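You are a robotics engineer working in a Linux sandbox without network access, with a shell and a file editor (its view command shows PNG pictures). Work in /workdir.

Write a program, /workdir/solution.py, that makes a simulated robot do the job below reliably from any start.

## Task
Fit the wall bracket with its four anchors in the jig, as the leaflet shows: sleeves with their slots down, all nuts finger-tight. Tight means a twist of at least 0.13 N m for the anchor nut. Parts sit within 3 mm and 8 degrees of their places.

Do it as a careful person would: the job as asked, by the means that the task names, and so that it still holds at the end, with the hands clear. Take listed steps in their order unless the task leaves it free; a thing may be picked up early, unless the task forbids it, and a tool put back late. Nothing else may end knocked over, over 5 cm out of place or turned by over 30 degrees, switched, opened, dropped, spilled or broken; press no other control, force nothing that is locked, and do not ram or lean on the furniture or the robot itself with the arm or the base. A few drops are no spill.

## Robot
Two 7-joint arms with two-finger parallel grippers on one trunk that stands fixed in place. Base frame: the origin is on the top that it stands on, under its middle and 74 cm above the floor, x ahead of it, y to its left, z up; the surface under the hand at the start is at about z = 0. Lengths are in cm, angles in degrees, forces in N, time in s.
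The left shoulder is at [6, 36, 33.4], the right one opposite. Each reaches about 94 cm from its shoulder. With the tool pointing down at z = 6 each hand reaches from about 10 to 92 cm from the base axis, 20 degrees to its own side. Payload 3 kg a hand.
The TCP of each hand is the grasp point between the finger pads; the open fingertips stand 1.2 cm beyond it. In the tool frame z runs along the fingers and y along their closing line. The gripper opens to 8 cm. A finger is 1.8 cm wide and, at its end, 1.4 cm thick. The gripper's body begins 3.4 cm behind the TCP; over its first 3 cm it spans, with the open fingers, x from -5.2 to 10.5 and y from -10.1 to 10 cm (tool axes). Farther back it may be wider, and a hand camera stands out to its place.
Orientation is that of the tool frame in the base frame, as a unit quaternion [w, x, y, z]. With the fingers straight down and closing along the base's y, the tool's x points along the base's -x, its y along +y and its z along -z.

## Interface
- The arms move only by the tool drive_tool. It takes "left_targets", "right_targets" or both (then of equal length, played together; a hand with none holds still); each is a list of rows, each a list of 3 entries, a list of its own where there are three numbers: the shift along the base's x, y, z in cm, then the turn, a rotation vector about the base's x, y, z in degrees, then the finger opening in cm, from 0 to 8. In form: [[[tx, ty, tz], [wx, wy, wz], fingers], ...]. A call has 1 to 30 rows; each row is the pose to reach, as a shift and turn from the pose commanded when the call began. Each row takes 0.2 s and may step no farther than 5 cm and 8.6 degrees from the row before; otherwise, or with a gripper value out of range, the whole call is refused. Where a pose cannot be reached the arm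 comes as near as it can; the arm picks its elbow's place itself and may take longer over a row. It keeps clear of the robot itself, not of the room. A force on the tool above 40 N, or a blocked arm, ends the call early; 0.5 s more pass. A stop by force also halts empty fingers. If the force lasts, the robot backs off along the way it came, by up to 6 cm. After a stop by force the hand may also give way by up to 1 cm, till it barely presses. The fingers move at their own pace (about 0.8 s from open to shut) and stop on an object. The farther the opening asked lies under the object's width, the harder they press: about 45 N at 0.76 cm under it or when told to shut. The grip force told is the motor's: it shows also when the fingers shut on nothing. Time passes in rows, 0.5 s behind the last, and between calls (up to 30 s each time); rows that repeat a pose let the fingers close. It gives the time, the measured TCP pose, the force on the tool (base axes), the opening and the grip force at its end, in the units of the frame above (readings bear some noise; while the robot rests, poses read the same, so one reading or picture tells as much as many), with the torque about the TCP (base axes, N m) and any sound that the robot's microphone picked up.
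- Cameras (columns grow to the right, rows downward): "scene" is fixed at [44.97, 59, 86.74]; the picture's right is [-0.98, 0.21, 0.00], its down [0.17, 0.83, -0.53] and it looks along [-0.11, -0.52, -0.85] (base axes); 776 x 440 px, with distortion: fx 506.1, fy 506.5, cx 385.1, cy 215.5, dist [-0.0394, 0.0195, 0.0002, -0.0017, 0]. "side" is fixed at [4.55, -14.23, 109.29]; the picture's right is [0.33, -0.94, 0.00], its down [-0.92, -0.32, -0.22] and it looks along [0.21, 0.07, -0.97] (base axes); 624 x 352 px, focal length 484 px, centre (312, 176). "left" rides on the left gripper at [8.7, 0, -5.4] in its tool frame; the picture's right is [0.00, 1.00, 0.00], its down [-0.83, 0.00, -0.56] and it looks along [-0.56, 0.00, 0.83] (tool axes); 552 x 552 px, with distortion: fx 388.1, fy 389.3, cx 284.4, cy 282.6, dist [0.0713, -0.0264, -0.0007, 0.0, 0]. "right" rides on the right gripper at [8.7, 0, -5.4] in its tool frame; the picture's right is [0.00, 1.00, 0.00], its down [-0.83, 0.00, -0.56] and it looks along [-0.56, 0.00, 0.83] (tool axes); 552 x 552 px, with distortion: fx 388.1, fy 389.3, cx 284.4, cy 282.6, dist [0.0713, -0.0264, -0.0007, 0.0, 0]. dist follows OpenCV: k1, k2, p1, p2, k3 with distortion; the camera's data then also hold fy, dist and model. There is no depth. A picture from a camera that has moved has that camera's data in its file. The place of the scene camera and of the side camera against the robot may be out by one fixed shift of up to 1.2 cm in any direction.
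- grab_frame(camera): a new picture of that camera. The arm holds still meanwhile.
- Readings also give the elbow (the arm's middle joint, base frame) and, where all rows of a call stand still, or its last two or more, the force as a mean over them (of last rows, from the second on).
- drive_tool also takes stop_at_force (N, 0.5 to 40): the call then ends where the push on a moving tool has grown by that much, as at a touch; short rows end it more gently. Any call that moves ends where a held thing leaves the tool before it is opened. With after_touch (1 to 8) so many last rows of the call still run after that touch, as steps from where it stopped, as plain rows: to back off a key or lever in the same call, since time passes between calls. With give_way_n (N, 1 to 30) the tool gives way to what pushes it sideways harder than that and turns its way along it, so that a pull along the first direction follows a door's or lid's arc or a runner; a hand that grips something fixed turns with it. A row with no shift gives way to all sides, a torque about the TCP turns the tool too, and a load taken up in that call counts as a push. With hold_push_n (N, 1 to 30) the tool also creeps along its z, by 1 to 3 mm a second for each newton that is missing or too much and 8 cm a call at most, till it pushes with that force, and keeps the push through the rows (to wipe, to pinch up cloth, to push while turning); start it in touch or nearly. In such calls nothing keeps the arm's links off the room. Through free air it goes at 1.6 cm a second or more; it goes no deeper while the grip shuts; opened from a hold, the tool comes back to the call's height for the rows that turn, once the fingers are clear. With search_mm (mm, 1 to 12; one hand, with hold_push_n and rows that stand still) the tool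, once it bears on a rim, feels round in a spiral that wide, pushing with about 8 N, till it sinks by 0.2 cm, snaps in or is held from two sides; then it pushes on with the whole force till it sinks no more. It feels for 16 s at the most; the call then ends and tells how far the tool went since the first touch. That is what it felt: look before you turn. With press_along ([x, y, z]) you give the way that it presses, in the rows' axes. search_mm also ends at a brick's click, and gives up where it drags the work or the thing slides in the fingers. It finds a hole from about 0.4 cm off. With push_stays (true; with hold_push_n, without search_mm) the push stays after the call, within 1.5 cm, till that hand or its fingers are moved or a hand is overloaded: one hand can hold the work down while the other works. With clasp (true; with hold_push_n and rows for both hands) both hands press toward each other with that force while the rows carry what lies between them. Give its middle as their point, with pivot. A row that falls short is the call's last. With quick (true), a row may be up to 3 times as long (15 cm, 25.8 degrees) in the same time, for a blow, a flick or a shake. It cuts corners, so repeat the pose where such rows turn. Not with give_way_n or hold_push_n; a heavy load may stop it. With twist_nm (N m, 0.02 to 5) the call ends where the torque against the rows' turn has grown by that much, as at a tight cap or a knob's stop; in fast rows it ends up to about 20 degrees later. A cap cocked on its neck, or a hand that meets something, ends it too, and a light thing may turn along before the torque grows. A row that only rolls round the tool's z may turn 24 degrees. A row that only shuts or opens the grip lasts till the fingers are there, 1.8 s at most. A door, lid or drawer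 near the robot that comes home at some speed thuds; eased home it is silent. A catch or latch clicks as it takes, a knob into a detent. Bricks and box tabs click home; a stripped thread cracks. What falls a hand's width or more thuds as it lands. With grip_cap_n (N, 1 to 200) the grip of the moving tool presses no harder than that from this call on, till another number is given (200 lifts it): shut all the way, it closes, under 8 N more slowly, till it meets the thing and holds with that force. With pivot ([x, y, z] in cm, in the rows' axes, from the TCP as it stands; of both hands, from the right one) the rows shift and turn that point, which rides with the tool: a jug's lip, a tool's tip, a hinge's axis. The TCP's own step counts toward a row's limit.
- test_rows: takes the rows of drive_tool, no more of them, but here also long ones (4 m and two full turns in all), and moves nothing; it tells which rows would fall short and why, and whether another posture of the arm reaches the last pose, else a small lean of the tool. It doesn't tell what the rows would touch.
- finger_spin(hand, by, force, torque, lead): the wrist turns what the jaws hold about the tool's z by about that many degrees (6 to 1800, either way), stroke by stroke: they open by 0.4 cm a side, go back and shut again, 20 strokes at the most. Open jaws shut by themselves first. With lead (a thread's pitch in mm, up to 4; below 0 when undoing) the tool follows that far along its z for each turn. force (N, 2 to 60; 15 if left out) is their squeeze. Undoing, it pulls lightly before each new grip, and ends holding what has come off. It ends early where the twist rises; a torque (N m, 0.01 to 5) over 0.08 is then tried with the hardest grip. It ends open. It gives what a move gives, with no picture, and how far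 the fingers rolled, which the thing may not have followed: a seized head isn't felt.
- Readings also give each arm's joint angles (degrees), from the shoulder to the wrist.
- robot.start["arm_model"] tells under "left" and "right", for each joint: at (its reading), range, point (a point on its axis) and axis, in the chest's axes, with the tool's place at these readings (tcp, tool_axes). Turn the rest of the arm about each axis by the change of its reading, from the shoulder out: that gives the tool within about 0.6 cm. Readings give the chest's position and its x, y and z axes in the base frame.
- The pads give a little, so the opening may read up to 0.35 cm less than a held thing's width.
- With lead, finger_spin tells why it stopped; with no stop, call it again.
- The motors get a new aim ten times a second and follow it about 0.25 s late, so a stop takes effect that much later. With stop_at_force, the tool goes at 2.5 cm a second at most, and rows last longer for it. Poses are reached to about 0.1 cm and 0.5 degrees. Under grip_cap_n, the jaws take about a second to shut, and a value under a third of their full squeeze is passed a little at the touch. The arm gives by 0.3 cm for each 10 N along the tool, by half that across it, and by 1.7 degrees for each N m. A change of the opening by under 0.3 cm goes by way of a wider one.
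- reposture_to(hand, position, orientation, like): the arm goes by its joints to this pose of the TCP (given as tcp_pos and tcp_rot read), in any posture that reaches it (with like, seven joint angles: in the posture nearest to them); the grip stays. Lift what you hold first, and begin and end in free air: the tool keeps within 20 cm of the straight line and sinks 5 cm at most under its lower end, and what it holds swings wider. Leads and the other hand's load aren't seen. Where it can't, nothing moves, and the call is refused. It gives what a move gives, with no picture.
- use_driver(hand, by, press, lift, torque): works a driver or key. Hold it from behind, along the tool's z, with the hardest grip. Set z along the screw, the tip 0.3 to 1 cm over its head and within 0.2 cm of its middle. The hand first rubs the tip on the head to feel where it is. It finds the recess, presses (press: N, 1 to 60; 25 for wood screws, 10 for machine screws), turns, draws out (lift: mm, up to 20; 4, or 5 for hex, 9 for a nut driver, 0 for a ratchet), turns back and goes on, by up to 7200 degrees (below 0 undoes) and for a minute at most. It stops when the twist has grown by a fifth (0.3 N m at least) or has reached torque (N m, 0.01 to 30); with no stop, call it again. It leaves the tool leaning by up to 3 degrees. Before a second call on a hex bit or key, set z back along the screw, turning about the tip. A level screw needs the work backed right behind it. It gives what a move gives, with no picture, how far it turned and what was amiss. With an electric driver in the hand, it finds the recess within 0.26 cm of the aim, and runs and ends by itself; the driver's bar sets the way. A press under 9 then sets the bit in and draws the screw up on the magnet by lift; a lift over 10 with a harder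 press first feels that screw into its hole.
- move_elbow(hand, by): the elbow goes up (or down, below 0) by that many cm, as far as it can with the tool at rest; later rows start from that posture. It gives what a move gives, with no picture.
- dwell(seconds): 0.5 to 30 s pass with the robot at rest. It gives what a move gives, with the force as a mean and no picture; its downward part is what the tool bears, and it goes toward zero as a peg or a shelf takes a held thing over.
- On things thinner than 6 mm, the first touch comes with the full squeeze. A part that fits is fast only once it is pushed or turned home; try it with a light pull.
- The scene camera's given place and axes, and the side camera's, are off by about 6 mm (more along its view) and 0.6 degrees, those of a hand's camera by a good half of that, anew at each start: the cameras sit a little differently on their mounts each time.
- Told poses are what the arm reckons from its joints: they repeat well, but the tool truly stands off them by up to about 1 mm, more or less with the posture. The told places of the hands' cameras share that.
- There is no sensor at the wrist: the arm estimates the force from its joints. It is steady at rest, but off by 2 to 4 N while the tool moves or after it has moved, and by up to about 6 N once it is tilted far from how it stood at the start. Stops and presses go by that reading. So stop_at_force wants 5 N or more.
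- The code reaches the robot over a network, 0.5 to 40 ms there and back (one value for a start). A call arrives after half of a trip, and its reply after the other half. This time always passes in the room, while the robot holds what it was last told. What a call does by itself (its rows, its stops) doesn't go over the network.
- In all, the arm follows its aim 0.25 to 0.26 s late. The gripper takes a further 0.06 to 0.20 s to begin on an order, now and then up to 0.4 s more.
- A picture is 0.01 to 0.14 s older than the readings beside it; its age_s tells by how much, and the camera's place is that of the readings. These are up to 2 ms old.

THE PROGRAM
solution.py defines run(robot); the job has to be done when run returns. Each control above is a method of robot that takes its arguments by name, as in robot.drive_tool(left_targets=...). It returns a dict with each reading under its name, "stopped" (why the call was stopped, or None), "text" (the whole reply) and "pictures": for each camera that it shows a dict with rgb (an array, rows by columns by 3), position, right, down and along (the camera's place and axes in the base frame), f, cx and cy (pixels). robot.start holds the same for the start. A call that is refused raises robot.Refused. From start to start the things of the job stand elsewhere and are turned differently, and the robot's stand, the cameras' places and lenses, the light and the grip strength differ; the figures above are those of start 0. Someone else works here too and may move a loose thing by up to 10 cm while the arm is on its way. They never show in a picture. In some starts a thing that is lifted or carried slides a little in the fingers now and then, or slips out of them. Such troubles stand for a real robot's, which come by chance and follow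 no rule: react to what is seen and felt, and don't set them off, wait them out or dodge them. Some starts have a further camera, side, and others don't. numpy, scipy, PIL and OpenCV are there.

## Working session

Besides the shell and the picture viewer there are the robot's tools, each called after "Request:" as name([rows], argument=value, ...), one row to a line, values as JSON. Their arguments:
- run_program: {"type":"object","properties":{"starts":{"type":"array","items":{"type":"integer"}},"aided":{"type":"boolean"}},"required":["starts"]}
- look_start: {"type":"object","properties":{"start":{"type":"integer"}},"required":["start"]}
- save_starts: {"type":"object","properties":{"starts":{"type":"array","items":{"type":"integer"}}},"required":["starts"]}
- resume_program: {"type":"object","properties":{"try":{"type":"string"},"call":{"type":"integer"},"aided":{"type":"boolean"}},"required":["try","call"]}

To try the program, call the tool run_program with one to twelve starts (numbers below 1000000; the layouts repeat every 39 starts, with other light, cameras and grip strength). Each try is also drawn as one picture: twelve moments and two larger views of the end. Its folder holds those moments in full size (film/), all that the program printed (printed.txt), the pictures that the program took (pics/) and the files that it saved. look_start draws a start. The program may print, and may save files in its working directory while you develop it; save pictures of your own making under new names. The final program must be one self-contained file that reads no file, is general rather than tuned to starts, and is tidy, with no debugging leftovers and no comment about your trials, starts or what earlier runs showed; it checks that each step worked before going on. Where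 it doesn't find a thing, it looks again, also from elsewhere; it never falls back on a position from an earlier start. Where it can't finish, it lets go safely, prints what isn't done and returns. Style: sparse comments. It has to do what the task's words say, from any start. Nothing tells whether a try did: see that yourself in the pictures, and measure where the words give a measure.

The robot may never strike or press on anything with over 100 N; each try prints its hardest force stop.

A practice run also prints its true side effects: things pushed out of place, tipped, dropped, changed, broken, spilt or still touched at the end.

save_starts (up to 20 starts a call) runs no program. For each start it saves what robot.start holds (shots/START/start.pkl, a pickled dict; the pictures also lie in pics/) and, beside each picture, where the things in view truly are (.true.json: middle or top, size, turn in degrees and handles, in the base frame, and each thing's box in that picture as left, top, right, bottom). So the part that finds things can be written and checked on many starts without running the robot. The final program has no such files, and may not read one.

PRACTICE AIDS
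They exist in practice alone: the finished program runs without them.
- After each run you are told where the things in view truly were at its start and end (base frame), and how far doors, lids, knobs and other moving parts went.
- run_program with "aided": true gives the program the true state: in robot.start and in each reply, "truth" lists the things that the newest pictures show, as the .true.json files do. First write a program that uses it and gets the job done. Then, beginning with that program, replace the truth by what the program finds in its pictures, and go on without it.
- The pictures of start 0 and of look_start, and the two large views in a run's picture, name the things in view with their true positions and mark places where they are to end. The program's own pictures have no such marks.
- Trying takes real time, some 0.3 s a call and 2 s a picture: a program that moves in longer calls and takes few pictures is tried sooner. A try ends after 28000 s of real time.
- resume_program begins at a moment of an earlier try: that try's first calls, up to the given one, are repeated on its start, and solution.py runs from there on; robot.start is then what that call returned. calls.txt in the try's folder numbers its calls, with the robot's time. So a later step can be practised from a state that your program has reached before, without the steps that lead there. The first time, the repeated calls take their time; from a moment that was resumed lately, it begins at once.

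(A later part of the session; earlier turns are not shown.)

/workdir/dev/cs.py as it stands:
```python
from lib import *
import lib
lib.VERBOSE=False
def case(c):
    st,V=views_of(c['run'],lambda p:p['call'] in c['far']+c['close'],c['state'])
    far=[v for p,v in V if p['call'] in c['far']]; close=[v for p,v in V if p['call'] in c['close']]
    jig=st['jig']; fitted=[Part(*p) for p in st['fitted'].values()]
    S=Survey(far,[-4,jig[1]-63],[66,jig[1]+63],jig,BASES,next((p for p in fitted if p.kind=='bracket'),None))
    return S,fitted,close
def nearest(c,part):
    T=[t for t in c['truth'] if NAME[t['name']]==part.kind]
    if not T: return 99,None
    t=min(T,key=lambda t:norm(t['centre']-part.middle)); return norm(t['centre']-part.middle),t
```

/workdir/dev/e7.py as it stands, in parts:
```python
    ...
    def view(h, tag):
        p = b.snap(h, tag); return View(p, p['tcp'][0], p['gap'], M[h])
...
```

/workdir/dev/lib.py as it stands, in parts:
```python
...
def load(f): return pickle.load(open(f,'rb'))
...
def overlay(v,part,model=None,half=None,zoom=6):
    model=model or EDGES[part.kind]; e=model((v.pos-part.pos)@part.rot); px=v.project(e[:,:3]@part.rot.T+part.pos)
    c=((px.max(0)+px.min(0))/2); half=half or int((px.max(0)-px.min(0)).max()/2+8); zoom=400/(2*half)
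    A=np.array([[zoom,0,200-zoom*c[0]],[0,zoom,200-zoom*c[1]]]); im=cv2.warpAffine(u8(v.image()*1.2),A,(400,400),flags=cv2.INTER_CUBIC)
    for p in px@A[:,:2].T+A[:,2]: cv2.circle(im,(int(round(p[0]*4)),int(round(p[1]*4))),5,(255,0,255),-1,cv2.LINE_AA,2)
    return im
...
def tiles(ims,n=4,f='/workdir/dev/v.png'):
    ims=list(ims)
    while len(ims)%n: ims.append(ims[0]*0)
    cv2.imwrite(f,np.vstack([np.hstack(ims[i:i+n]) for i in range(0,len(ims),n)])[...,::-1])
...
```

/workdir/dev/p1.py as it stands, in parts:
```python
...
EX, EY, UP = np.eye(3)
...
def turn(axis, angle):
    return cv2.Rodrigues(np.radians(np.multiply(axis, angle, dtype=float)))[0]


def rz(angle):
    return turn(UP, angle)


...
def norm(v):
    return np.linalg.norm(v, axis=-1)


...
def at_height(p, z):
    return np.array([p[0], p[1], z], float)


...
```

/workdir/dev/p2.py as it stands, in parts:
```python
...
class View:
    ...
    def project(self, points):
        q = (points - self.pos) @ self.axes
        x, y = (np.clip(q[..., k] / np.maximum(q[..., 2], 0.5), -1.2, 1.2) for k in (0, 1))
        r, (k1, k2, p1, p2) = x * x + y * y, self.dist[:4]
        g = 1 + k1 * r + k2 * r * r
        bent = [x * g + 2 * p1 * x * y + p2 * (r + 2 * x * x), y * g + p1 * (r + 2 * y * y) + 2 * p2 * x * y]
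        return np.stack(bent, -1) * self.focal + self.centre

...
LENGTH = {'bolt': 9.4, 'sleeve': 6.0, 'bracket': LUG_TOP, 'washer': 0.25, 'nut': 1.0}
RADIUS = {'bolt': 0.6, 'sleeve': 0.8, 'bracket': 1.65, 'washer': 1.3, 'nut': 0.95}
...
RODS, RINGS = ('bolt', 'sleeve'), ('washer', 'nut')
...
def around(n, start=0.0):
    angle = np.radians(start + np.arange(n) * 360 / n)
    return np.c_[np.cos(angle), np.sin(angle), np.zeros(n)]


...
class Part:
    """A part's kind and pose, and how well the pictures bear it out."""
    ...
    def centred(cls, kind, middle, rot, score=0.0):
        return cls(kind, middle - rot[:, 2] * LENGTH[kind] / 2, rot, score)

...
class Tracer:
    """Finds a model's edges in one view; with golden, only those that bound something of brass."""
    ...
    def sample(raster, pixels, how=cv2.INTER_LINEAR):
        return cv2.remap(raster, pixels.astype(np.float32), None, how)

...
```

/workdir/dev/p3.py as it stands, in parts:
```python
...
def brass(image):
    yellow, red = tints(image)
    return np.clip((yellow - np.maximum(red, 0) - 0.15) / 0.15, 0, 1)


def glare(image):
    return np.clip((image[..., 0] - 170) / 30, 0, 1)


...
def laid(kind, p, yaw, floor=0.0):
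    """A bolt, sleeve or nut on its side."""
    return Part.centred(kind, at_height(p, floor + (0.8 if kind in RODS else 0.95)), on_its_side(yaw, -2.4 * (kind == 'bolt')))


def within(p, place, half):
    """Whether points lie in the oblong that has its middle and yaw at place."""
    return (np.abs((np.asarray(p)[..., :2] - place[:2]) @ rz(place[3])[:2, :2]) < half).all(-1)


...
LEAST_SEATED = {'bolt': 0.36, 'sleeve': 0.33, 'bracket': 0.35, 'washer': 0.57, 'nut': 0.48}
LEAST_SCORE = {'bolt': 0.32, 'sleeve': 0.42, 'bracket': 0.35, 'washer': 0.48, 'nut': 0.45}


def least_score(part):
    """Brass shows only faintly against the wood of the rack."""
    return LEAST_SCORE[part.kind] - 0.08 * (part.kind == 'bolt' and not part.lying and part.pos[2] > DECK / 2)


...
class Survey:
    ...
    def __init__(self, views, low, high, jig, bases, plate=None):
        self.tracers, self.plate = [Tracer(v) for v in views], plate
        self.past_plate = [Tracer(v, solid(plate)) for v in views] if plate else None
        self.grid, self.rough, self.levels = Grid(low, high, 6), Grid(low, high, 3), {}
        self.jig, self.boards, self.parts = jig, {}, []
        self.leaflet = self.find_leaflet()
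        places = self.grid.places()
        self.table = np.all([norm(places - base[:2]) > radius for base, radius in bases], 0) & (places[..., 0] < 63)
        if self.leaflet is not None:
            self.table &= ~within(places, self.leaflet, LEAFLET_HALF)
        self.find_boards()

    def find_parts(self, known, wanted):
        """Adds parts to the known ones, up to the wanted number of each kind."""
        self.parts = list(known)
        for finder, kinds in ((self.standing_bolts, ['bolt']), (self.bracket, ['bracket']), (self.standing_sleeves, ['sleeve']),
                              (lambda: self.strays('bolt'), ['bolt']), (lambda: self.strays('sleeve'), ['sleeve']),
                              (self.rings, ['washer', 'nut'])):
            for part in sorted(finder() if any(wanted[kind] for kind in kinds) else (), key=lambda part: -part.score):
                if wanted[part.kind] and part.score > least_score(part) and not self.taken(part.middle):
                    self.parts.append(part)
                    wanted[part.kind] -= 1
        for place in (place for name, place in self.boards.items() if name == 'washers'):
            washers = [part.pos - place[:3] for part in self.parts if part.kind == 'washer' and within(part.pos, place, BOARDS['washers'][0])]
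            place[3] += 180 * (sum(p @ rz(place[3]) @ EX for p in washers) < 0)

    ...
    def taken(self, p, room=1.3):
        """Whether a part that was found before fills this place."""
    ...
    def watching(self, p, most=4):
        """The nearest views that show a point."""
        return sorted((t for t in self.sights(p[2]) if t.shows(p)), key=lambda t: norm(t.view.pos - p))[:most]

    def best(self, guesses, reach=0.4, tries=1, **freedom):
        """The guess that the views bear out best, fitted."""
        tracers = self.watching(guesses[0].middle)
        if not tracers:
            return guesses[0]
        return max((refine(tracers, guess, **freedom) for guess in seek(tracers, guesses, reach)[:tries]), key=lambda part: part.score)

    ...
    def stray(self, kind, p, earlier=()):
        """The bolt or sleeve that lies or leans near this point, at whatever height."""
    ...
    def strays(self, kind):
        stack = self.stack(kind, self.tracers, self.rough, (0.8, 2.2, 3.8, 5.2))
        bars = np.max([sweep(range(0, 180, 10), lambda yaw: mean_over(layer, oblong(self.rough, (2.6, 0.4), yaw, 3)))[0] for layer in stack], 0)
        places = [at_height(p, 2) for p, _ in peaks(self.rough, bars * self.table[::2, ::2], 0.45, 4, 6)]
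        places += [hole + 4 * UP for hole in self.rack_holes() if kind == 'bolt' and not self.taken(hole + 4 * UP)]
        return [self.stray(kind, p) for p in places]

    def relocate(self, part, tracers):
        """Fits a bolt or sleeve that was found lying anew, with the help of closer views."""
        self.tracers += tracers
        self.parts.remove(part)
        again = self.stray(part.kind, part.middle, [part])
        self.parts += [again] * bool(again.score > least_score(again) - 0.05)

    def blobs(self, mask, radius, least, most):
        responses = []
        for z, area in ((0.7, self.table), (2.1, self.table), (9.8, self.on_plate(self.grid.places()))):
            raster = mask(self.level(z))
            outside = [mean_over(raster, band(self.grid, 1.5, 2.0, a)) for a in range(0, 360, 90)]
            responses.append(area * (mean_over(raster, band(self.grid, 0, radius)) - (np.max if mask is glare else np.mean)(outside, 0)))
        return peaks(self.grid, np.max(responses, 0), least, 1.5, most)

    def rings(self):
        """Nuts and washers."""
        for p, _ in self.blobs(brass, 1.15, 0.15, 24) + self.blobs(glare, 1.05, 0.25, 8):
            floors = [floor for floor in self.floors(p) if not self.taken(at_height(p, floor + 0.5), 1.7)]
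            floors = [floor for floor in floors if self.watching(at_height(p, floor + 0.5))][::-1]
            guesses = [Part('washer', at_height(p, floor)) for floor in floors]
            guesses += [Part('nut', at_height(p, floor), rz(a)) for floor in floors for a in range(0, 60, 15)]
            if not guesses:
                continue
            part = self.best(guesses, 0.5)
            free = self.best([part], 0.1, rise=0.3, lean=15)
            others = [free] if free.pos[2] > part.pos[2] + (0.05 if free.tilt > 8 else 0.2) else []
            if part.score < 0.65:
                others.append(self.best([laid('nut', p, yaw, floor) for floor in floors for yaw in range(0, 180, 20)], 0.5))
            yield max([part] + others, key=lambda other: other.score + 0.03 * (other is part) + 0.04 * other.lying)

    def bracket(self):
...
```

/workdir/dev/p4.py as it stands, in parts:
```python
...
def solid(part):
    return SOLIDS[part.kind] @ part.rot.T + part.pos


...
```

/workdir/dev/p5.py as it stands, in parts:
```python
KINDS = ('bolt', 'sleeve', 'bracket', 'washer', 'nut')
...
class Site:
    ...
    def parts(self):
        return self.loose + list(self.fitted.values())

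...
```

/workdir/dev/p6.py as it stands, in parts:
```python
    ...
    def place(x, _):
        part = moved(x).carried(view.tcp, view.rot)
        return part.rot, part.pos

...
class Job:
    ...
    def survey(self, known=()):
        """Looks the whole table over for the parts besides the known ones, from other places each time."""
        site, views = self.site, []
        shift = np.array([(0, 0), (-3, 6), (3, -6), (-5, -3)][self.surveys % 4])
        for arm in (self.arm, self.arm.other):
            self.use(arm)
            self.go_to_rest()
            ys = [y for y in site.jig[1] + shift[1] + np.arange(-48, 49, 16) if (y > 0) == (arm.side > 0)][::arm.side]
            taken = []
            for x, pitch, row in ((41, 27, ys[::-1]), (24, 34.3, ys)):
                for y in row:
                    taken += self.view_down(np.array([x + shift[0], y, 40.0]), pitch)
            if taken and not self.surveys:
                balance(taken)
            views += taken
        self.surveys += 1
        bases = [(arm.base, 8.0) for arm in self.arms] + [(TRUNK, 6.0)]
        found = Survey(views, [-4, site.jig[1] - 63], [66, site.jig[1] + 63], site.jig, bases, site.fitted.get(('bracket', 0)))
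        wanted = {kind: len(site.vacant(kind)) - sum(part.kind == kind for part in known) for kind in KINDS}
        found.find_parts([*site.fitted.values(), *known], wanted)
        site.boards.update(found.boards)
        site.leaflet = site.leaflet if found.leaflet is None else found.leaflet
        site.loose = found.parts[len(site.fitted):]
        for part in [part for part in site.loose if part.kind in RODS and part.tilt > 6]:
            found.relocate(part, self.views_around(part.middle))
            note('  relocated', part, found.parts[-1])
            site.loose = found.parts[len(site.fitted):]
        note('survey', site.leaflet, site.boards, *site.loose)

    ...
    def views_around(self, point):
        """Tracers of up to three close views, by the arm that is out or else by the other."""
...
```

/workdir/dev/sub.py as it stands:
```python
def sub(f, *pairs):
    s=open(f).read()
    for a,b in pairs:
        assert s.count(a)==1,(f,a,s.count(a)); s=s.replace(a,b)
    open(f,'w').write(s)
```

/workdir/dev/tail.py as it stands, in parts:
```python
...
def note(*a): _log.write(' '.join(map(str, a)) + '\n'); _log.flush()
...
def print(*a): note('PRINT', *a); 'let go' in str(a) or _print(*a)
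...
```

View /workdir/dev/v.png

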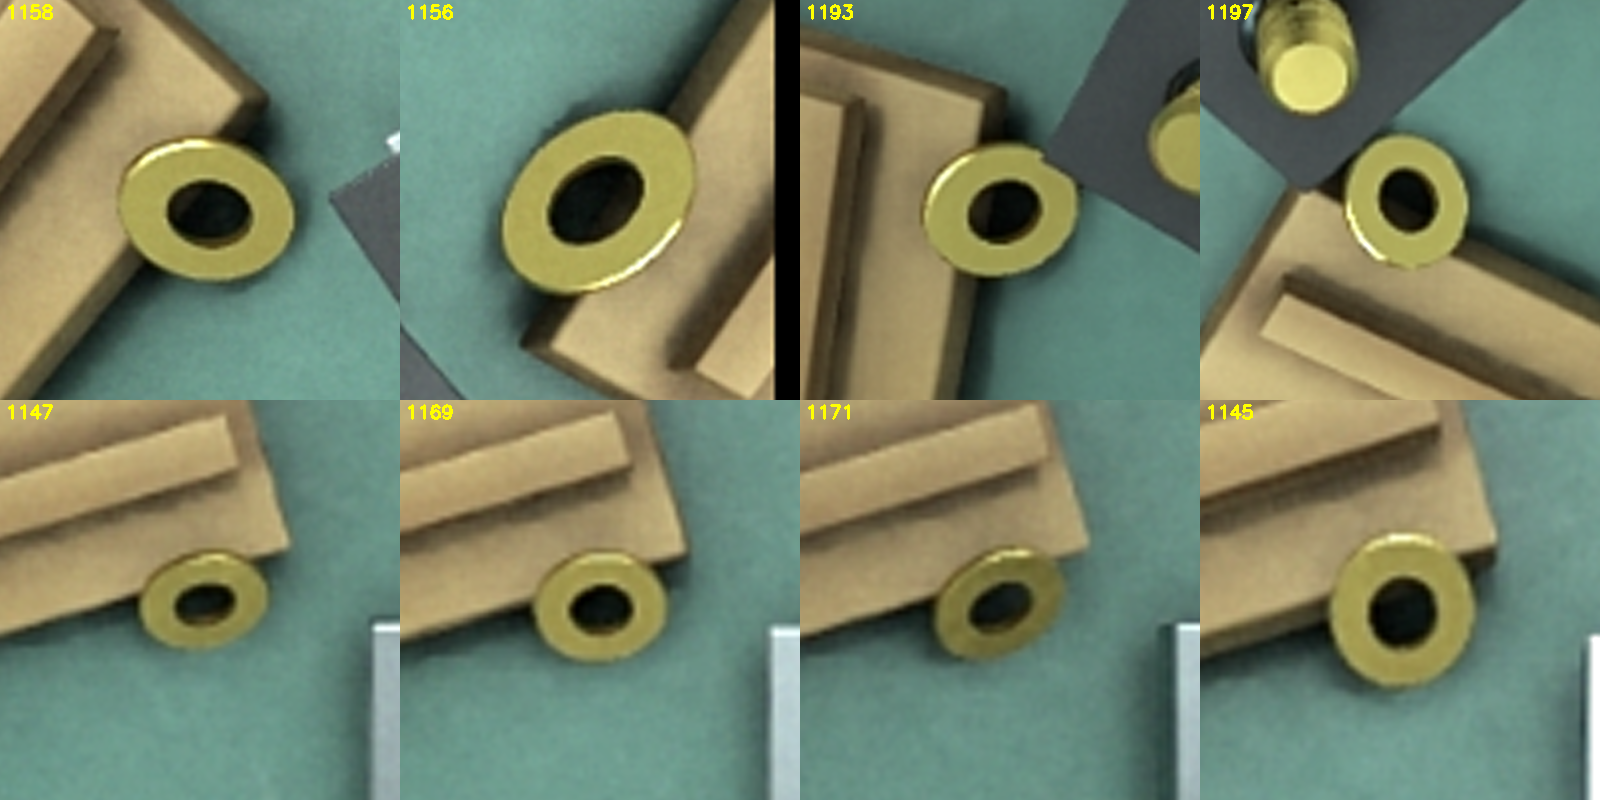

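```bash
cd /workdir/dev; python3 - <<'E'
from sub import sub
sub('p3.py',("""    def find_parts(self, known, wanted):
        \"\"\"Adds parts to the known ones, up to the wanted number of each kind.\"\"\"
        self.parts = list(known)
        for finder, kinds in ((self.standing_bolts, ['bolt']), (self.bracket, ['bracket']), (self.standing_sleeves, ['sleeve']),
                              (lambda: self.strays('bolt'), ['bolt']), (lambda: self.strays('sleeve'), ['sleeve']),
                              (self.rings, ['washer', 'nut'])):
            for part in sorted(finder() if any(wanted[kind] for kind in kinds) else (), key=lambda part: -part.score):
                if wanted[part.kind] and part.score > least_score(part) and not self.taken(part.middle):
                    self.parts.append(part)
                    wanted[part.kind] -= 1
""","""    def adopt(self, parts, wanted, margin=0.0):
        for part in sorted(parts, key=lambda part: -part.score):
            if wanted[part.kind] and part.score > least_score(part) + margin and not self.taken(part.middle):
                self.parts.append(part)
                wanted[part.kind] -= 1

    def find_parts(self, known, wanted):
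        \"\"\"Adds parts to the known ones, up to the wanted number of each kind; faint standing ones have to beat the strays.\"\"\"
        self.parts, standing = list(known), {}
        for kind, finder in (('bolt', self.standing_bolts), ('bracket', self.bracket), ('sleeve', self.standing_sleeves)):
            standing[kind] = list(finder()) if wanted[kind] else []
            self.adopt(standing[kind], wanted, 0.09 * (kind in RODS))
        for kind in RODS:
            self.adopt(standing[kind] + self.strays(kind) if wanted[kind] else (), wanted)
        self.adopt(self.rings() if any(wanted[kind] for kind in RINGS) else (), wanted)
"""),
("""        \"\"\"Fits a bolt or sleeve that was found lying anew, with the help of closer views.\"\"\"
        self.tracers += tracers
        self.parts.remove(part)
        again = self.stray(part.kind, part.middle, [part])
        self.parts += [again] * bool(again.score > least_score(again) - 0.05)
""","""        \"\"\"Fits a part anew with the help of closer views, or drops it.\"\"\"
        self.add(views)
        self.parts.remove(part)
        again = self.stray(part.kind, part.middle, [part]) if part.kind in RODS else self.ring(part.middle[:2], [part])
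        self.parts += [again] * bool(again.score > least_score(again) - 0.05)
"""),
("def relocate(self, part, tracers):","def relocate(self, part, views):"),
("""        self.tracers, self.plate = [Tracer(v) for v in views], plate
        self.past_plate = [Tracer(v, solid(plate)) for v in views] if plate else None
""","""        self.tracers, self.past_plate, self.plate = [], [], plate
        self.add(views)
"""),
("    def adopt(self, parts","""    def add(self, views):
        self.tracers += [Tracer(view) for view in views]
        self.past_plate += [Tracer(view, solid(self.plate)) for view in views if self.plate]

    def adopt(self, parts"""),
("""    def rings(self):
        \"\"\"Nuts and washers.\"\"\"
        for p, _ in self.blobs(brass, 1.15, 0.15, 24) + self.blobs(glare, 1.05, 0.25, 8):
            floors = [floor for floor in self.floors(p) if not self.taken(at_height(p, floor + 0.5), 1.7)]
            floors = [floor for floor in floors if self.watching(at_height(p, floor + 0.5))][::-1]
            guesses = [Part('washer', at_height(p, floor)) for floor in floors]
            guesses += [Part('nut', at_height(p, floor), rz(a)) for floor in floors for a in range(0, 60, 15)]
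            if not guesses:
                continue
            part = self.best(guesses, 0.5)
            free = self.best([part], 0.1, rise=0.3, lean=15)
            others = [free] if free.pos[2] > part.pos[2] + (0.05 if free.tilt > 8 else 0.2) else []
            if part.score < 0.65:
                others.append(self.best([laid('nut', p, yaw, floor) for floor in floors for yaw in range(0, 180, 20)], 0.5))
            yield max([part] + others, key=lambda other: other.score + 0.03 * (other is part) + 0.04 * other.lying)
""","""    def ring(self, p, earlier=()):
        \"\"\"The nut or washer that lies, leans or stands on its edge at this place.\"\"\"
        floors = [floor for floor in self.floors(p) if not self.taken(at_height(p, floor + 0.5), 1.7)]
        floors = [floor for floor in floors if self.watching(at_height(p, floor + 0.5))][::-1]
        if not floors:
            return Part('nut', at_height(p, 0))
        guesses = [Part('washer', at_height(p, floor)) for floor in floors]
        part = self.best(guesses + [Part('nut', at_height(p, floor), rz(a)) for floor in floors for a in range(0, 60, 15)], 0.5)
        free = [self.best([guess], 0.1, rise=0.3, lean=15) for guess in (part, *earlier)]
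        if 0.25 < part.score < CLEAR_RING:
            free += [self.best(leaning(kind, p, floors[-1]), 0.6, 3, rise=0.3, lean=12) for kind in RINGS]
        others = [other for other in free if other.tilt > 8 and other.middle[2] > floors[-1] + 0.4 or other.pos[2] > part.pos[2] + 0.2]
        if part.score < CLEAR_RING:
            others.append(self.best([laid('nut', p, yaw, floor) for floor in floors for yaw in range(0, 180, 20)], 0.5))
        return max([part] + others, key=lambda other: other.score + 0.03 * (other is part) + 0.04 * (other.tilt > 85))

    def rings(self):
        return [self.ring(p) for p, _ in self.blobs(brass, 1.15, 0.15, 24) + self.blobs(glare, 1.05, 0.25, 8)]
"""),
("def within(p, place, half):","""def leaning(kind, p, floor):
    \"\"\"Ways in which a washer or nut may lean on something at this place.\"\"\"
    out = []
    for tilt, yaw, spin in itertools.product((22, 45, 68), range(0, 360, 36), (0, 30) if kind == 'nut' else (0,)):
        R = rz(yaw) @ turn(EY, tilt) @ rz(spin)
        out.append(Part.centred(kind, at_height(p, floor + RADIUS[kind] * norm(R[:2, 2]) + LENGTH[kind] / 2 * R[2, 2]), R))
    return out


def within(p, place, half):"""),
("'washer': 0.48, 'nut': 0.45}\n","'washer': 0.48, 'nut': 0.45}\nCLEAR_RING = 0.65\n"))
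sub('p6.py',("""        for part in [part for part in site.loose if part.kind in RODS and part.tilt > 6]:
            found.relocate(part, self.views_around(part.middle))
""","""        for part in [part for part in site.loose if part.tilt > 6 and part.kind != 'bracket' or part.kind in RINGS and part.score < 0.6]:
            if part not in known:
                found.relocate(part, [tracer.view for tracer in self.views_around(part.middle)])
"""),
("""            note('  relocated', part, found.parts[-1])
            site.loose = found.parts[len(site.fitted):]
""","""                note('  relocated', part, found.parts[-1])
                site.loose = found.parts[len(site.fitted):]
"""))
E
python3 mkcases.py all26.pkl 026 > c26.txt; grep -n "washer\|nut" c26.txt | cut -c1-200; python3 mkcases.py all25.pkl 025 | grep "washer\|nut" | cut -c1-200;  python3 mkcases.py all24.pkl 024 | grep "washer\|nut" | cut -c1-200
```

```text
6:5 026_start548 580 14 0 6 16 [('washer', [29.4, -36.5, 1.9], 26)]
7:6 026_start548 657 14 0 7 16 [('sleeve', [37.5, 11.2, 1.5], 75), ('washer', [29.4, -36.5, 1.9], 26)]
8:7 026_start548 700 14 3 7 16 [('sleeve', [37.5, 11.2, 1.5], 75), ('washer', [29.4, -36.5, 1.9], 26)]
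9:8 026_start548 745 14 3 7 16 [('sleeve', [37.5, 11.2, 1.5], 75), ('washer', [29.4, -36.5, 1.9], 26)]
10:9 026_start548 790 14 0 7 16 [('sleeve', [37.5, 11.2, 1.5], 75), ('washer', [29.4, -36.5, 1.9], 26)]
11:10 026_start548 835 14 0 7 16 [('sleeve', [37.5, 11.2, 1.5], 75), ('washer', [29.4, -36.5, 1.9], 26)]
13:12 026_start553 90 14 0 0 16 [('nut', [41.8, 3.0, 0.5], 180)]
14:13 026_start553 137 14 3 0 16 [('bolt', [37.9, 12.5, 0.8], 92), ('nut', [41.8, 3.0, 0.5], 180)]
15:14 026_start553 240 14 0 1 16 [('nut', [41.8, 3.0, 0.5], 180)]
16:15 026_start553 317 14 0 2 16 [('bolt', [21.6, 34.0, 5.6], 32), ('nut', [41.8, 3.0, 0.5], 180)]
17:16 026_start553 367 14 0 2 16 [('bolt', [21.5, 34.0, 5.6], 33), ('nut', [41.8, 3.0, 0.5], 180)]
18:17 026_start553 414 14 2 2 16 [('bolt', [21.5, 34.0, 5.6], 33), ('nut', [41.8, 3.0, 0.5], 180)]
19:18 026_start553 486 14 2 2 16 [('bolt', [21.5, 34.0, 5.6], 34), ('nut', [41.8, 3.0, 0.5], 180)]
20:19 026_start553 604 14 3 3 16 [('bolt', [40.8, 41.1, 0.8], 92), ('nut', [41.8, 3.0, 0.5], 180)]
21:20 026_start553 668 14 3 2 16 [('bolt', [23.6, 9.3, 6.0], 15), ('bolt', [27.6, 9.9, 2.0], 95), ('nut', [41.8, 3.0, 0.5], 180)]
22:21 026_start553 780 14 3 2 16 [('bolt', [24.1, 16.5, 2.7], 66), ('bolt', [22.4, 12.2, 2.0], 109), ('nut', [41.8, 3.0, 0.5], 180)]
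23:22 026_start553 846 14 3 2 16 [('bolt', [24.1, 16.5, 2.7], 66), ('bolt', [22.4, 12.2, 2.0], 109), ('nut', [41.8, 3.0, 0.5], 180)]
24:23 026_start553 935 14 3 2 16 [('bolt', [24.2, 16.5, 2.7], 67), ('bolt', [36.9, -43.6, 0.8], 92), ('nut', [41.8, 3.0, 0.5], 180)]
25:24 026_start553 987 14 6 2 16 [('bolt', [24.2, 16.5, 2.7], 67), ('bolt', [36.9, -43.6, 0.8], 92), ('nut', [41.8, 3.0, 0.5], 180)]
43:42 026_start562 955 14 0 14 16 [('nut', [42.4, 4.8, 1.0], 90)]
56:55 026_start567 1032 14 0 10 16 [('washer', [25.4, -14.3, 0.9], 42)]
57:56 026_start567 1122 14 0 12 16 [('washer', [25.4, -14.3, 0.9], 42)]
58:57 026_start567 1161 14 0 12 16 [('washer', [25.4, -14.3, 0.9], 42)]
59:58 026_start567 1200 14 0 12 16 [('washer', [25.4, -14.3, 0.9], 42)]
60:59 026_start567 1239 14 0 12 16 [('washer', [25.4, -14.3, 0.9], 42)]
61:60 026_start567 1278 14 0 12 16 [('washer', [25.4, -14.3, 0.9], 42)]
70:69 026_start571 792 14 0 9 16 [('washer', [14.9, 13.5, 0.1], 180)]
71:70 026_start571 933 14 0 13 16 [('washer', [28.8, 18.2, 9.3], 180)]
77:76 026_start576 650 14 0 10 16 [('washer', [28.9, -27.1, 0.1], 180)]
78:77 026_start576 703 14 0 10 16 [('washer', [29.0, -27.0, 0.1], 180)]
79:78 026_start576 801 14 0 11 16 [('washer', [35.2, -17.2, 9.3], 180)]
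80:79 026_start576 924 14 0 13 16 [('washer', [35.2, -17.2, 9.3], 180)]
81:80 026_start576 1060 14 0 14 16 [('washer', [35.2, -17.2, 9.3], 180)]
14 025_start514 669 14 0 10 16 [('washer', [26.7, -14.6, 1.8], 23)]
15 025_start514 753 14 0 12 16 [('washer', [26.7, -14.6, 1.8], 23)]
19 025_start514 1099 14 0 11 16 [('washer', [34.6, -14.9, 0.1], 180)]
20 025_start514 1180 14 0 13 16 [('washer', [23.7, 8.2, 9.3], 180)]
21 025_start514 1219 14 0 13 16 [('washer', [23.7, 8.2, 9.3], 180)]
22 025_start514 1275 14 0 12 16 [('washer', [23.7, 8.2, 9.3], 180)]
23 025_start514 1334 14 0 12 16 [('washer', [23.7, 8.2, 9.3], 180), ('washer', [30.3, -2.3, 10.3], 38)]
24 025_start514 1404 14 0 12 16 [('washer', [23.7, 8.2, 9.3], 180), ('washer', [38.4, -11.8, 0.1], 180)]
25 025_start514 1468 14 0 13 16 [('washer', [23.7, 8.2, 9.3], 180), ('washer', [30.2, -2.1, 9.3], 180)]
26 025_start514 1529 14 0 12 16 [('washer', [23.7, 8.2, 9.3], 180), ('washer', [38.9, -11.0, 0.1], 180)]
27 025_start514 1588 14 0 13 16 [('washer', [23.7, 8.2, 9.3], 180), ('washer', [30.2, -2.2, 9.3], 180)]
28 025_start514 1627 14 0 13 16 [('washer', [23.7, 8.2, 9.3], 180), ('washer', [30.2, -2.2, 9.3], 180)]
36 025_start519 775 14 0 10 16 [('washer', [30.1, -27.5, 0.1], 180)]
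37 025_start519 875 14 0 12 16 [('washer', [30.3, -12.3, 9.3], 180)]
71 025_start543 42 14 3 0 16 [('sleeve', [35.8, 8.6, 0.8], 90), ('nut', [29.8, -1.7, 1.0], 90)]
72 025_start543 137 14 3 0 16 [('sleeve', [34.5, 9.3, 1.5], 105), ('nut', [29.8, -1.7, 1.0], 90)]
73 025_start543 344 14 6 3 16 [('bolt', [17.0, -11.9, 0.8], 92), ('sleeve', [41.9, -43.9, 0.8], 90), ('nut', [36.1, -50.0, 1.0], 90)]
74 025_start543 440 14 6 3 16 [('bolt', [16.2, 3.4, 0.8], 92), ('sleeve', [41.9, -43.9, 0.8], 90), ('nut', [36.1, -50.0, 1.0], 90)]
75 025_start543 575 14 6 3 16 [('bolt', [16.4, 3.2, 0.8], 92), ('sleeve', [41.9, -43.9, 0.8], 90), ('nut', [36.1, -50.0, 1.0], 90)]
1 024_start431 125 14 0 0 16 [('nut', [31.6, 3.3, 2.2], 90)]
2 024_start431 190 14 3 0 16 [('bolt', [21.6, 10.1, 2.5], 70), ('nut', [49.9, -20.1, 1.0], 90)]
3 024_start431 248 14 6 0 16 [('bolt', [31.3, -2.2, 2.0], 92), ('bolt', [21.6, 10.1, 2.5], 70), ('nut', [49.9, -20.1, 1.0], 90)]
4 024_start431 355 14 6 1 16 [('bolt', [39.7, 0.5, 1.5], 102), ('bolt', [21.6, 10.1, 2.5], 70), ('nut', [49.9, -20.1, 1.0], 90)]
5 024_start431 461 14 6 1 16 [('bolt', [18.2, -1.7, 0.8], 92), ('bolt', [21.6, 10.1, 2.5], 70), ('nut', [49.9, -20.1, 1.0], 90)]
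6 024_start431 515 14 6 1 16 [('bolt', [18.2, -1.7, 0.8], 92), ('bolt', [21.6, 10.1, 2.5], 70), ('nut', [49.9, -20.1, 1.0], 90)]
7 024_start431 638 14 0 3 16 [('nut', [49.9, -20.1, 1.0], 90)]
8 024_start431 677 14 0 3 16 [('nut', [49.9, -20.1, 1.0], 90)]
9 024_start431 716 14 0 3 16 [('nut', [49.9, -20.1, 1.0], 90)]
10 024_start431 755 14 0 3 16 [('nut', [49.9, -20.1, 1.0], 90)]
11 024_start432 41 14 0 0 16 [('nut', [30.9, 6.3, 0.8], 18)]
64 024_start449 990 14 0 13 17 [('nut', [60.2, -6.1, 0.5], 180)]
```

```bash
cd /workdir/dev; cat > t_all.py <<'E'
from cs import *
for a in sys.argv[1:]:
    f,i=a.split(':'); c=load(f'all{f}.pkl')[int(i)]; t0=time.time(); S,fitted,close=case(c)
    w={k:(1 if k=='bracket' else 4)-sum(p.kind==k for p in fitted) for k in KINDS}
    S.find_parts(fitted,w); far={}
    for part in [p for p in S.parts[len(fitted):] if p.kind in RODS and p.tilt>6]:
        mine=[v for v in close if norm(v.tcp[:2]-part.middle[:2])<8]
        if mine:
            S.relocate(part,mine); far[S.parts[-1]]=part
    o=[]
    def err(p):
        d,t=nearest(c,p); tt=t['tilt'] if t else 0
        if p.kind in RINGS: tt=min(tt,180-tt)
        return d,p.tilt-tt
    for p in S.parts[len(fitted):]:
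        d,dt=err(p)
        if p.kind=='nut' and d>3 and p.tilt<3 and p.score>.68: continue
        if d>.35 and d<90 or abs(dt)>4 or p.tilt>6 or p.kind in RINGS and p.score<.62: o.append('%s%s d%.2f dt%.0f'%('!! ' if d>.45 or abs(dt)>6 else '',p,d,dt))
    print(a,c['run'][-3:],'%.0fs'%(time.time()-t0),{k:n for k,n in w.items() if n} or '',*o,flush=True)
E
(timeout 500 python3 t_all.py 26:{5,6,7,9,10,21,22,23,42,55,56,57,58,59,60,69,76} > a.txt 2>&1 & timeout 500 python3 t_all.py 25:{14,15,18,19,21,24,26,27,28,36,71,73} 24:{1,2,7,11,19,22,28,64} > b.txt 2>&1; wait); cat a.txt b.txt | cut -c1-250
```

```text
26:5 548 22s  !! <washer [ 29.47 -36.41   1.87] y-73 t18 s0.69> d0.12 dt-8
26:6 548 24s  <sleeve [37.56 11.23  1.46] y88 t75 s0.63> d0.08 dt0 <washer [ 29.45 -36.43   1.88] y1 t21 s0.75> d0.09 dt-5
26:7 548 33s  !! <washer [ 29.5  -36.46   1.86] y0 t19 s0.72> d0.11 dt-7 <sleeve [37.53 11.18  1.49] y88 t77 s0.64> d0.04 dt2
26:9 548 24s  <sleeve [37.64 11.23  1.4 ] y89 t74 s0.56> d0.18 dt-1 !! <washer [ 29.5  -36.42   1.98] y1 t11 s0.71> d0.15 dt-15
26:10 548 27s  <sleeve [37.88 11.26  1.36] y96 t75 s0.61> d0.41 dt0 <washer [ 29.49 -36.47   1.89] y0 t26 s0.72> d0.10 dt-0
26:21 553 43s  <bolt [22.43 12.11  2.  ] y124 t107 s0.59> d0.09 dt-2 !! <bolt [24.07 16.55  2.94] y91 t77 s0.55> d0.24 dt11
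26:22 553 37s {'bolt': 1} <bolt [22.42 12.12  2.  ] y124 t108 s0.61> d0.09 dt-1
26:23 553 42s  <bolt [24.36 16.28  2.74] y94 t71 s0.53> d0.28 dt4 <bolt [ 36.91 -43.55   0.81] y90 t92 s0.61> d0.05 dt0
26:42 562 12s  <nut [42.43  4.78  0.93] y71 t90 s0.53> d0.08 dt0
26:55 567 20s  <washer [ 25.53 -14.25   0.92] y-4 t44 s0.71> d0.15 dt2
26:56 567 14s  <washer [ 25.5  -14.29   0.76] y-5 t43 s0.68> d0.18 dt1
26:57 567 17s  <washer [ 25.48 -14.31   0.79] y43 t45 s0.72> d0.13 dt3
26:58 567 15s  <washer [ 25.5  -14.27   0.83] y42 t44 s0.69> d0.13 dt2
26:59 567 19s  <washer [ 25.53 -14.36   0.85] y-3 t43 s0.70> d0.15 dt1
26:60 567 14s  <washer [ 25.52 -14.28   0.81] y-5 t42 s0.69> d0.15 dt0
26:69 571 13s  !! <nut [33.5  -6.87  0.41] y44 t0 s0.66> d9.31 dt0
26:76 576 19s 
25:14 514 20s  !! <washer [ 28.42 -22.94   1.9 ] y108 t13 s0.71> d0.20 dt13 <washer [ 26.68 -14.72   1.57] y75 t25 s0.65> d0.26 dt2 !! <washer [ 30.25 -27.56   1.96] y144 t9 s0.64> d0.15 dt9
25:15 514 10s  !! <washer [ 26.64 -14.68   1.33] y0 t0 s0.64> d0.48 dt-23
25:18 514 18s  !! <nut [36.23 -4.96  0.9 ] y80 t90 s0.52> d17.10 dt90 !! <washer [25.03 -4.33  2.49] y112 t70 s0.51> d9.44 dt70
25:19 514 16s  <washer [32.92  0.75  1.32] y0 t0 s0.57> d0.19 dt0 !! <nut [36.24 -4.93  0.95] y76 t90 s0.49> d17.05 dt90
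25:21 514 17s  <washer [32.9   0.81  1.34] y-0 t0 s0.56> d0.14 dt0 !! <nut [36.25 -4.88  0.89] y77 t90 s0.49> d17.05 dt90
25:24 514 19s  <washer [32.9   0.76  1.32] y0 t0 s0.52> d0.17 dt0 !! <nut [36.67 -4.96  0.93] y79 t90 s0.49> d17.24 dt90
25:26 514 17s  !! <washer [24.22 -4.71  2.44] y72 t71 s0.53> d10.32 dt71 !! <nut [36.66 -5.03  0.88] y81 t90 s0.51> d17.32 dt90
25:27 514 14s  <washer [32.93  0.77  1.28] y0 t0 s0.58> d0.19 dt0 !! <nut [36.68 -4.99  0.93] y81 t90 s0.48> d17.27 dt90
25:28 514 17s {'nut': 1} <washer [32.9   0.72  1.27] y0 t0 s0.51> d0.20 dt0
25:36 519 17s {'nut': 1}
25:71 543 30s  !! <nut [30.2  -2.    0.97] y-2 t71 s0.63> d0.50 dt-19 <sleeve [35.8   8.88  1.11] y-3 t91 s0.67> d0.41 dt1
25:73 543 46s  !! <nut [ 62.83 -22.97   1.11] y-18 t58 s0.62> d38.02 dt-32 <bolt [ 17.09 -11.87   0.75] y-167 t92 s0.66> d0.10 dt0 <sleeve [ 41.97 -43.82   0.83] y-90 t90 s0.61> d0.11 dt-0
24:1 431 25s  <nut [31.71  3.35  2.07] y22 t90 s0.62> d0.18 dt0
24:2 431 37s  !! <nut [ 61.58 -12.99   1.13] y-20 t60 s0.60> d13.68 dt-30 <bolt [21.62 10.08  2.46] y140 t70 s0.57> d0.05 dt0
24:7 431 18s  <nut [ 49.99 -20.02   0.96] y147 t90 s0.54> d0.12 dt0
24:11 432 20s  <nut [30.97  6.35  0.65] y44 t19 s0.74> d0.17 dt1
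24:19 432 22s {'sleeve': 1}
24:22 432 24s {'sleeve': 1}
24:28 436 34s {'bolt': 1, 'sleeve': 1, 'washer': 1} <bracket [27.6  -8.56  6.6 ] y2 t43 s0.49> d0.20 dt1
24:64 449 13s 
```

```bash
cd /workdir/dev; cat > t_ring.py <<'E'
from cs import *
ims=[]
for a in sys.argv[1:]:
    f,i,x,y=a.split(':'); c=load(f'all{f}.pkl')[int(i)]; S,fitted,close=case(c); S.parts=fitted; t0=time.time()
    part=S.ring(np.array([float(x),float(y)])); T=S.watching(part.middle)
    pts=part.middle+(RADIUS[part.kind]+.62)/2*around(12)@part.rot.T
    sh=[np.maximum(brass(im),glare(im)).mean() for im in (t.sample(t.smooth,t.view.project(pts)[None]) for t in T)]
    print(a,part,np.array(sh),'%.1fs'%(time.time()-t0))
    ims+=[cv2.resize(overlay(t.view,part,half=28),(260,260)) for t in T[:2]]
tiles(ims,6)
E
python3 t_ring.py 25:73:62.8:-23 24:2:61.6:-13 25:18:25:-4.3 25:26:24.2:-4.7 25:71:30:-1.9 25:14:28.4:-22.9 25:14:30.25:-27.5 25:15:26.6:-14.7 25:18:36.2:-5 26:57:25.5:-14.3 26:42:42.4:4.8 25:24:32.9:0.8
```

```text
25:73:62.8:-23 <nut [ 62.83 -22.97   1.1 ] y-18 t58 s0.62> [1.] 0.6s
24:2:61.6:-13 <nut [ 61.97 -13.23   1.03] y-21 t57 s0.61> [1.] 0.7s
25:18:25:-4.3 <washer [24.89 -4.37  2.5 ] y110 t69 s0.52> [0.] 0.6s
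25:26:24.2:-4.7 <washer [23.93 -4.58  2.45] y72 t70 s0.55> [0.] 0.7s
25:71:30:-1.9 <nut [30.21 -2.01  0.98] y-2 t70 s0.63> [0.81 0.83 0.67 0.42] 2.3s
25:14:28.4:-22.9 <washer [ 28.42 -22.94   1.9 ] y108 t13 s0.71> [0.97 1.   1.   0.86] 2.7s
25:14:30.25:-27.5 <washer [ 30.29 -27.5    2.11] y0 t0 s0.59> [0.95 0.92 1.   0.99] 2.9s
25:15:26.6:-14.7 <washer [ 26.64 -14.68   1.33] y0 t0 s0.64> [0.93 1.   0.93 1.  ] 2.9s
25:18:36.2:-5 <nut [36.23 -4.96  0.9 ] y79 t90 s0.52> [0.95 0.96 0.95 0.97] 2.5s
26:57:25.5:-14.3 <washer [ 25.48 -14.31   0.79] y43 t45 s0.72> [0.99 1.   1.   0.99] 2.3s
26:42:42.4:4.8 <nut [42.43  4.78  0.92] y71 t90 s0.53> [0.95 0.99 0.94 0.98] 2.6s
25:24:32.9:0.8 <washer [32.9   0.76  1.32] y0 t0 s0.52> [0.99 1.   0.99] 2.1s
```

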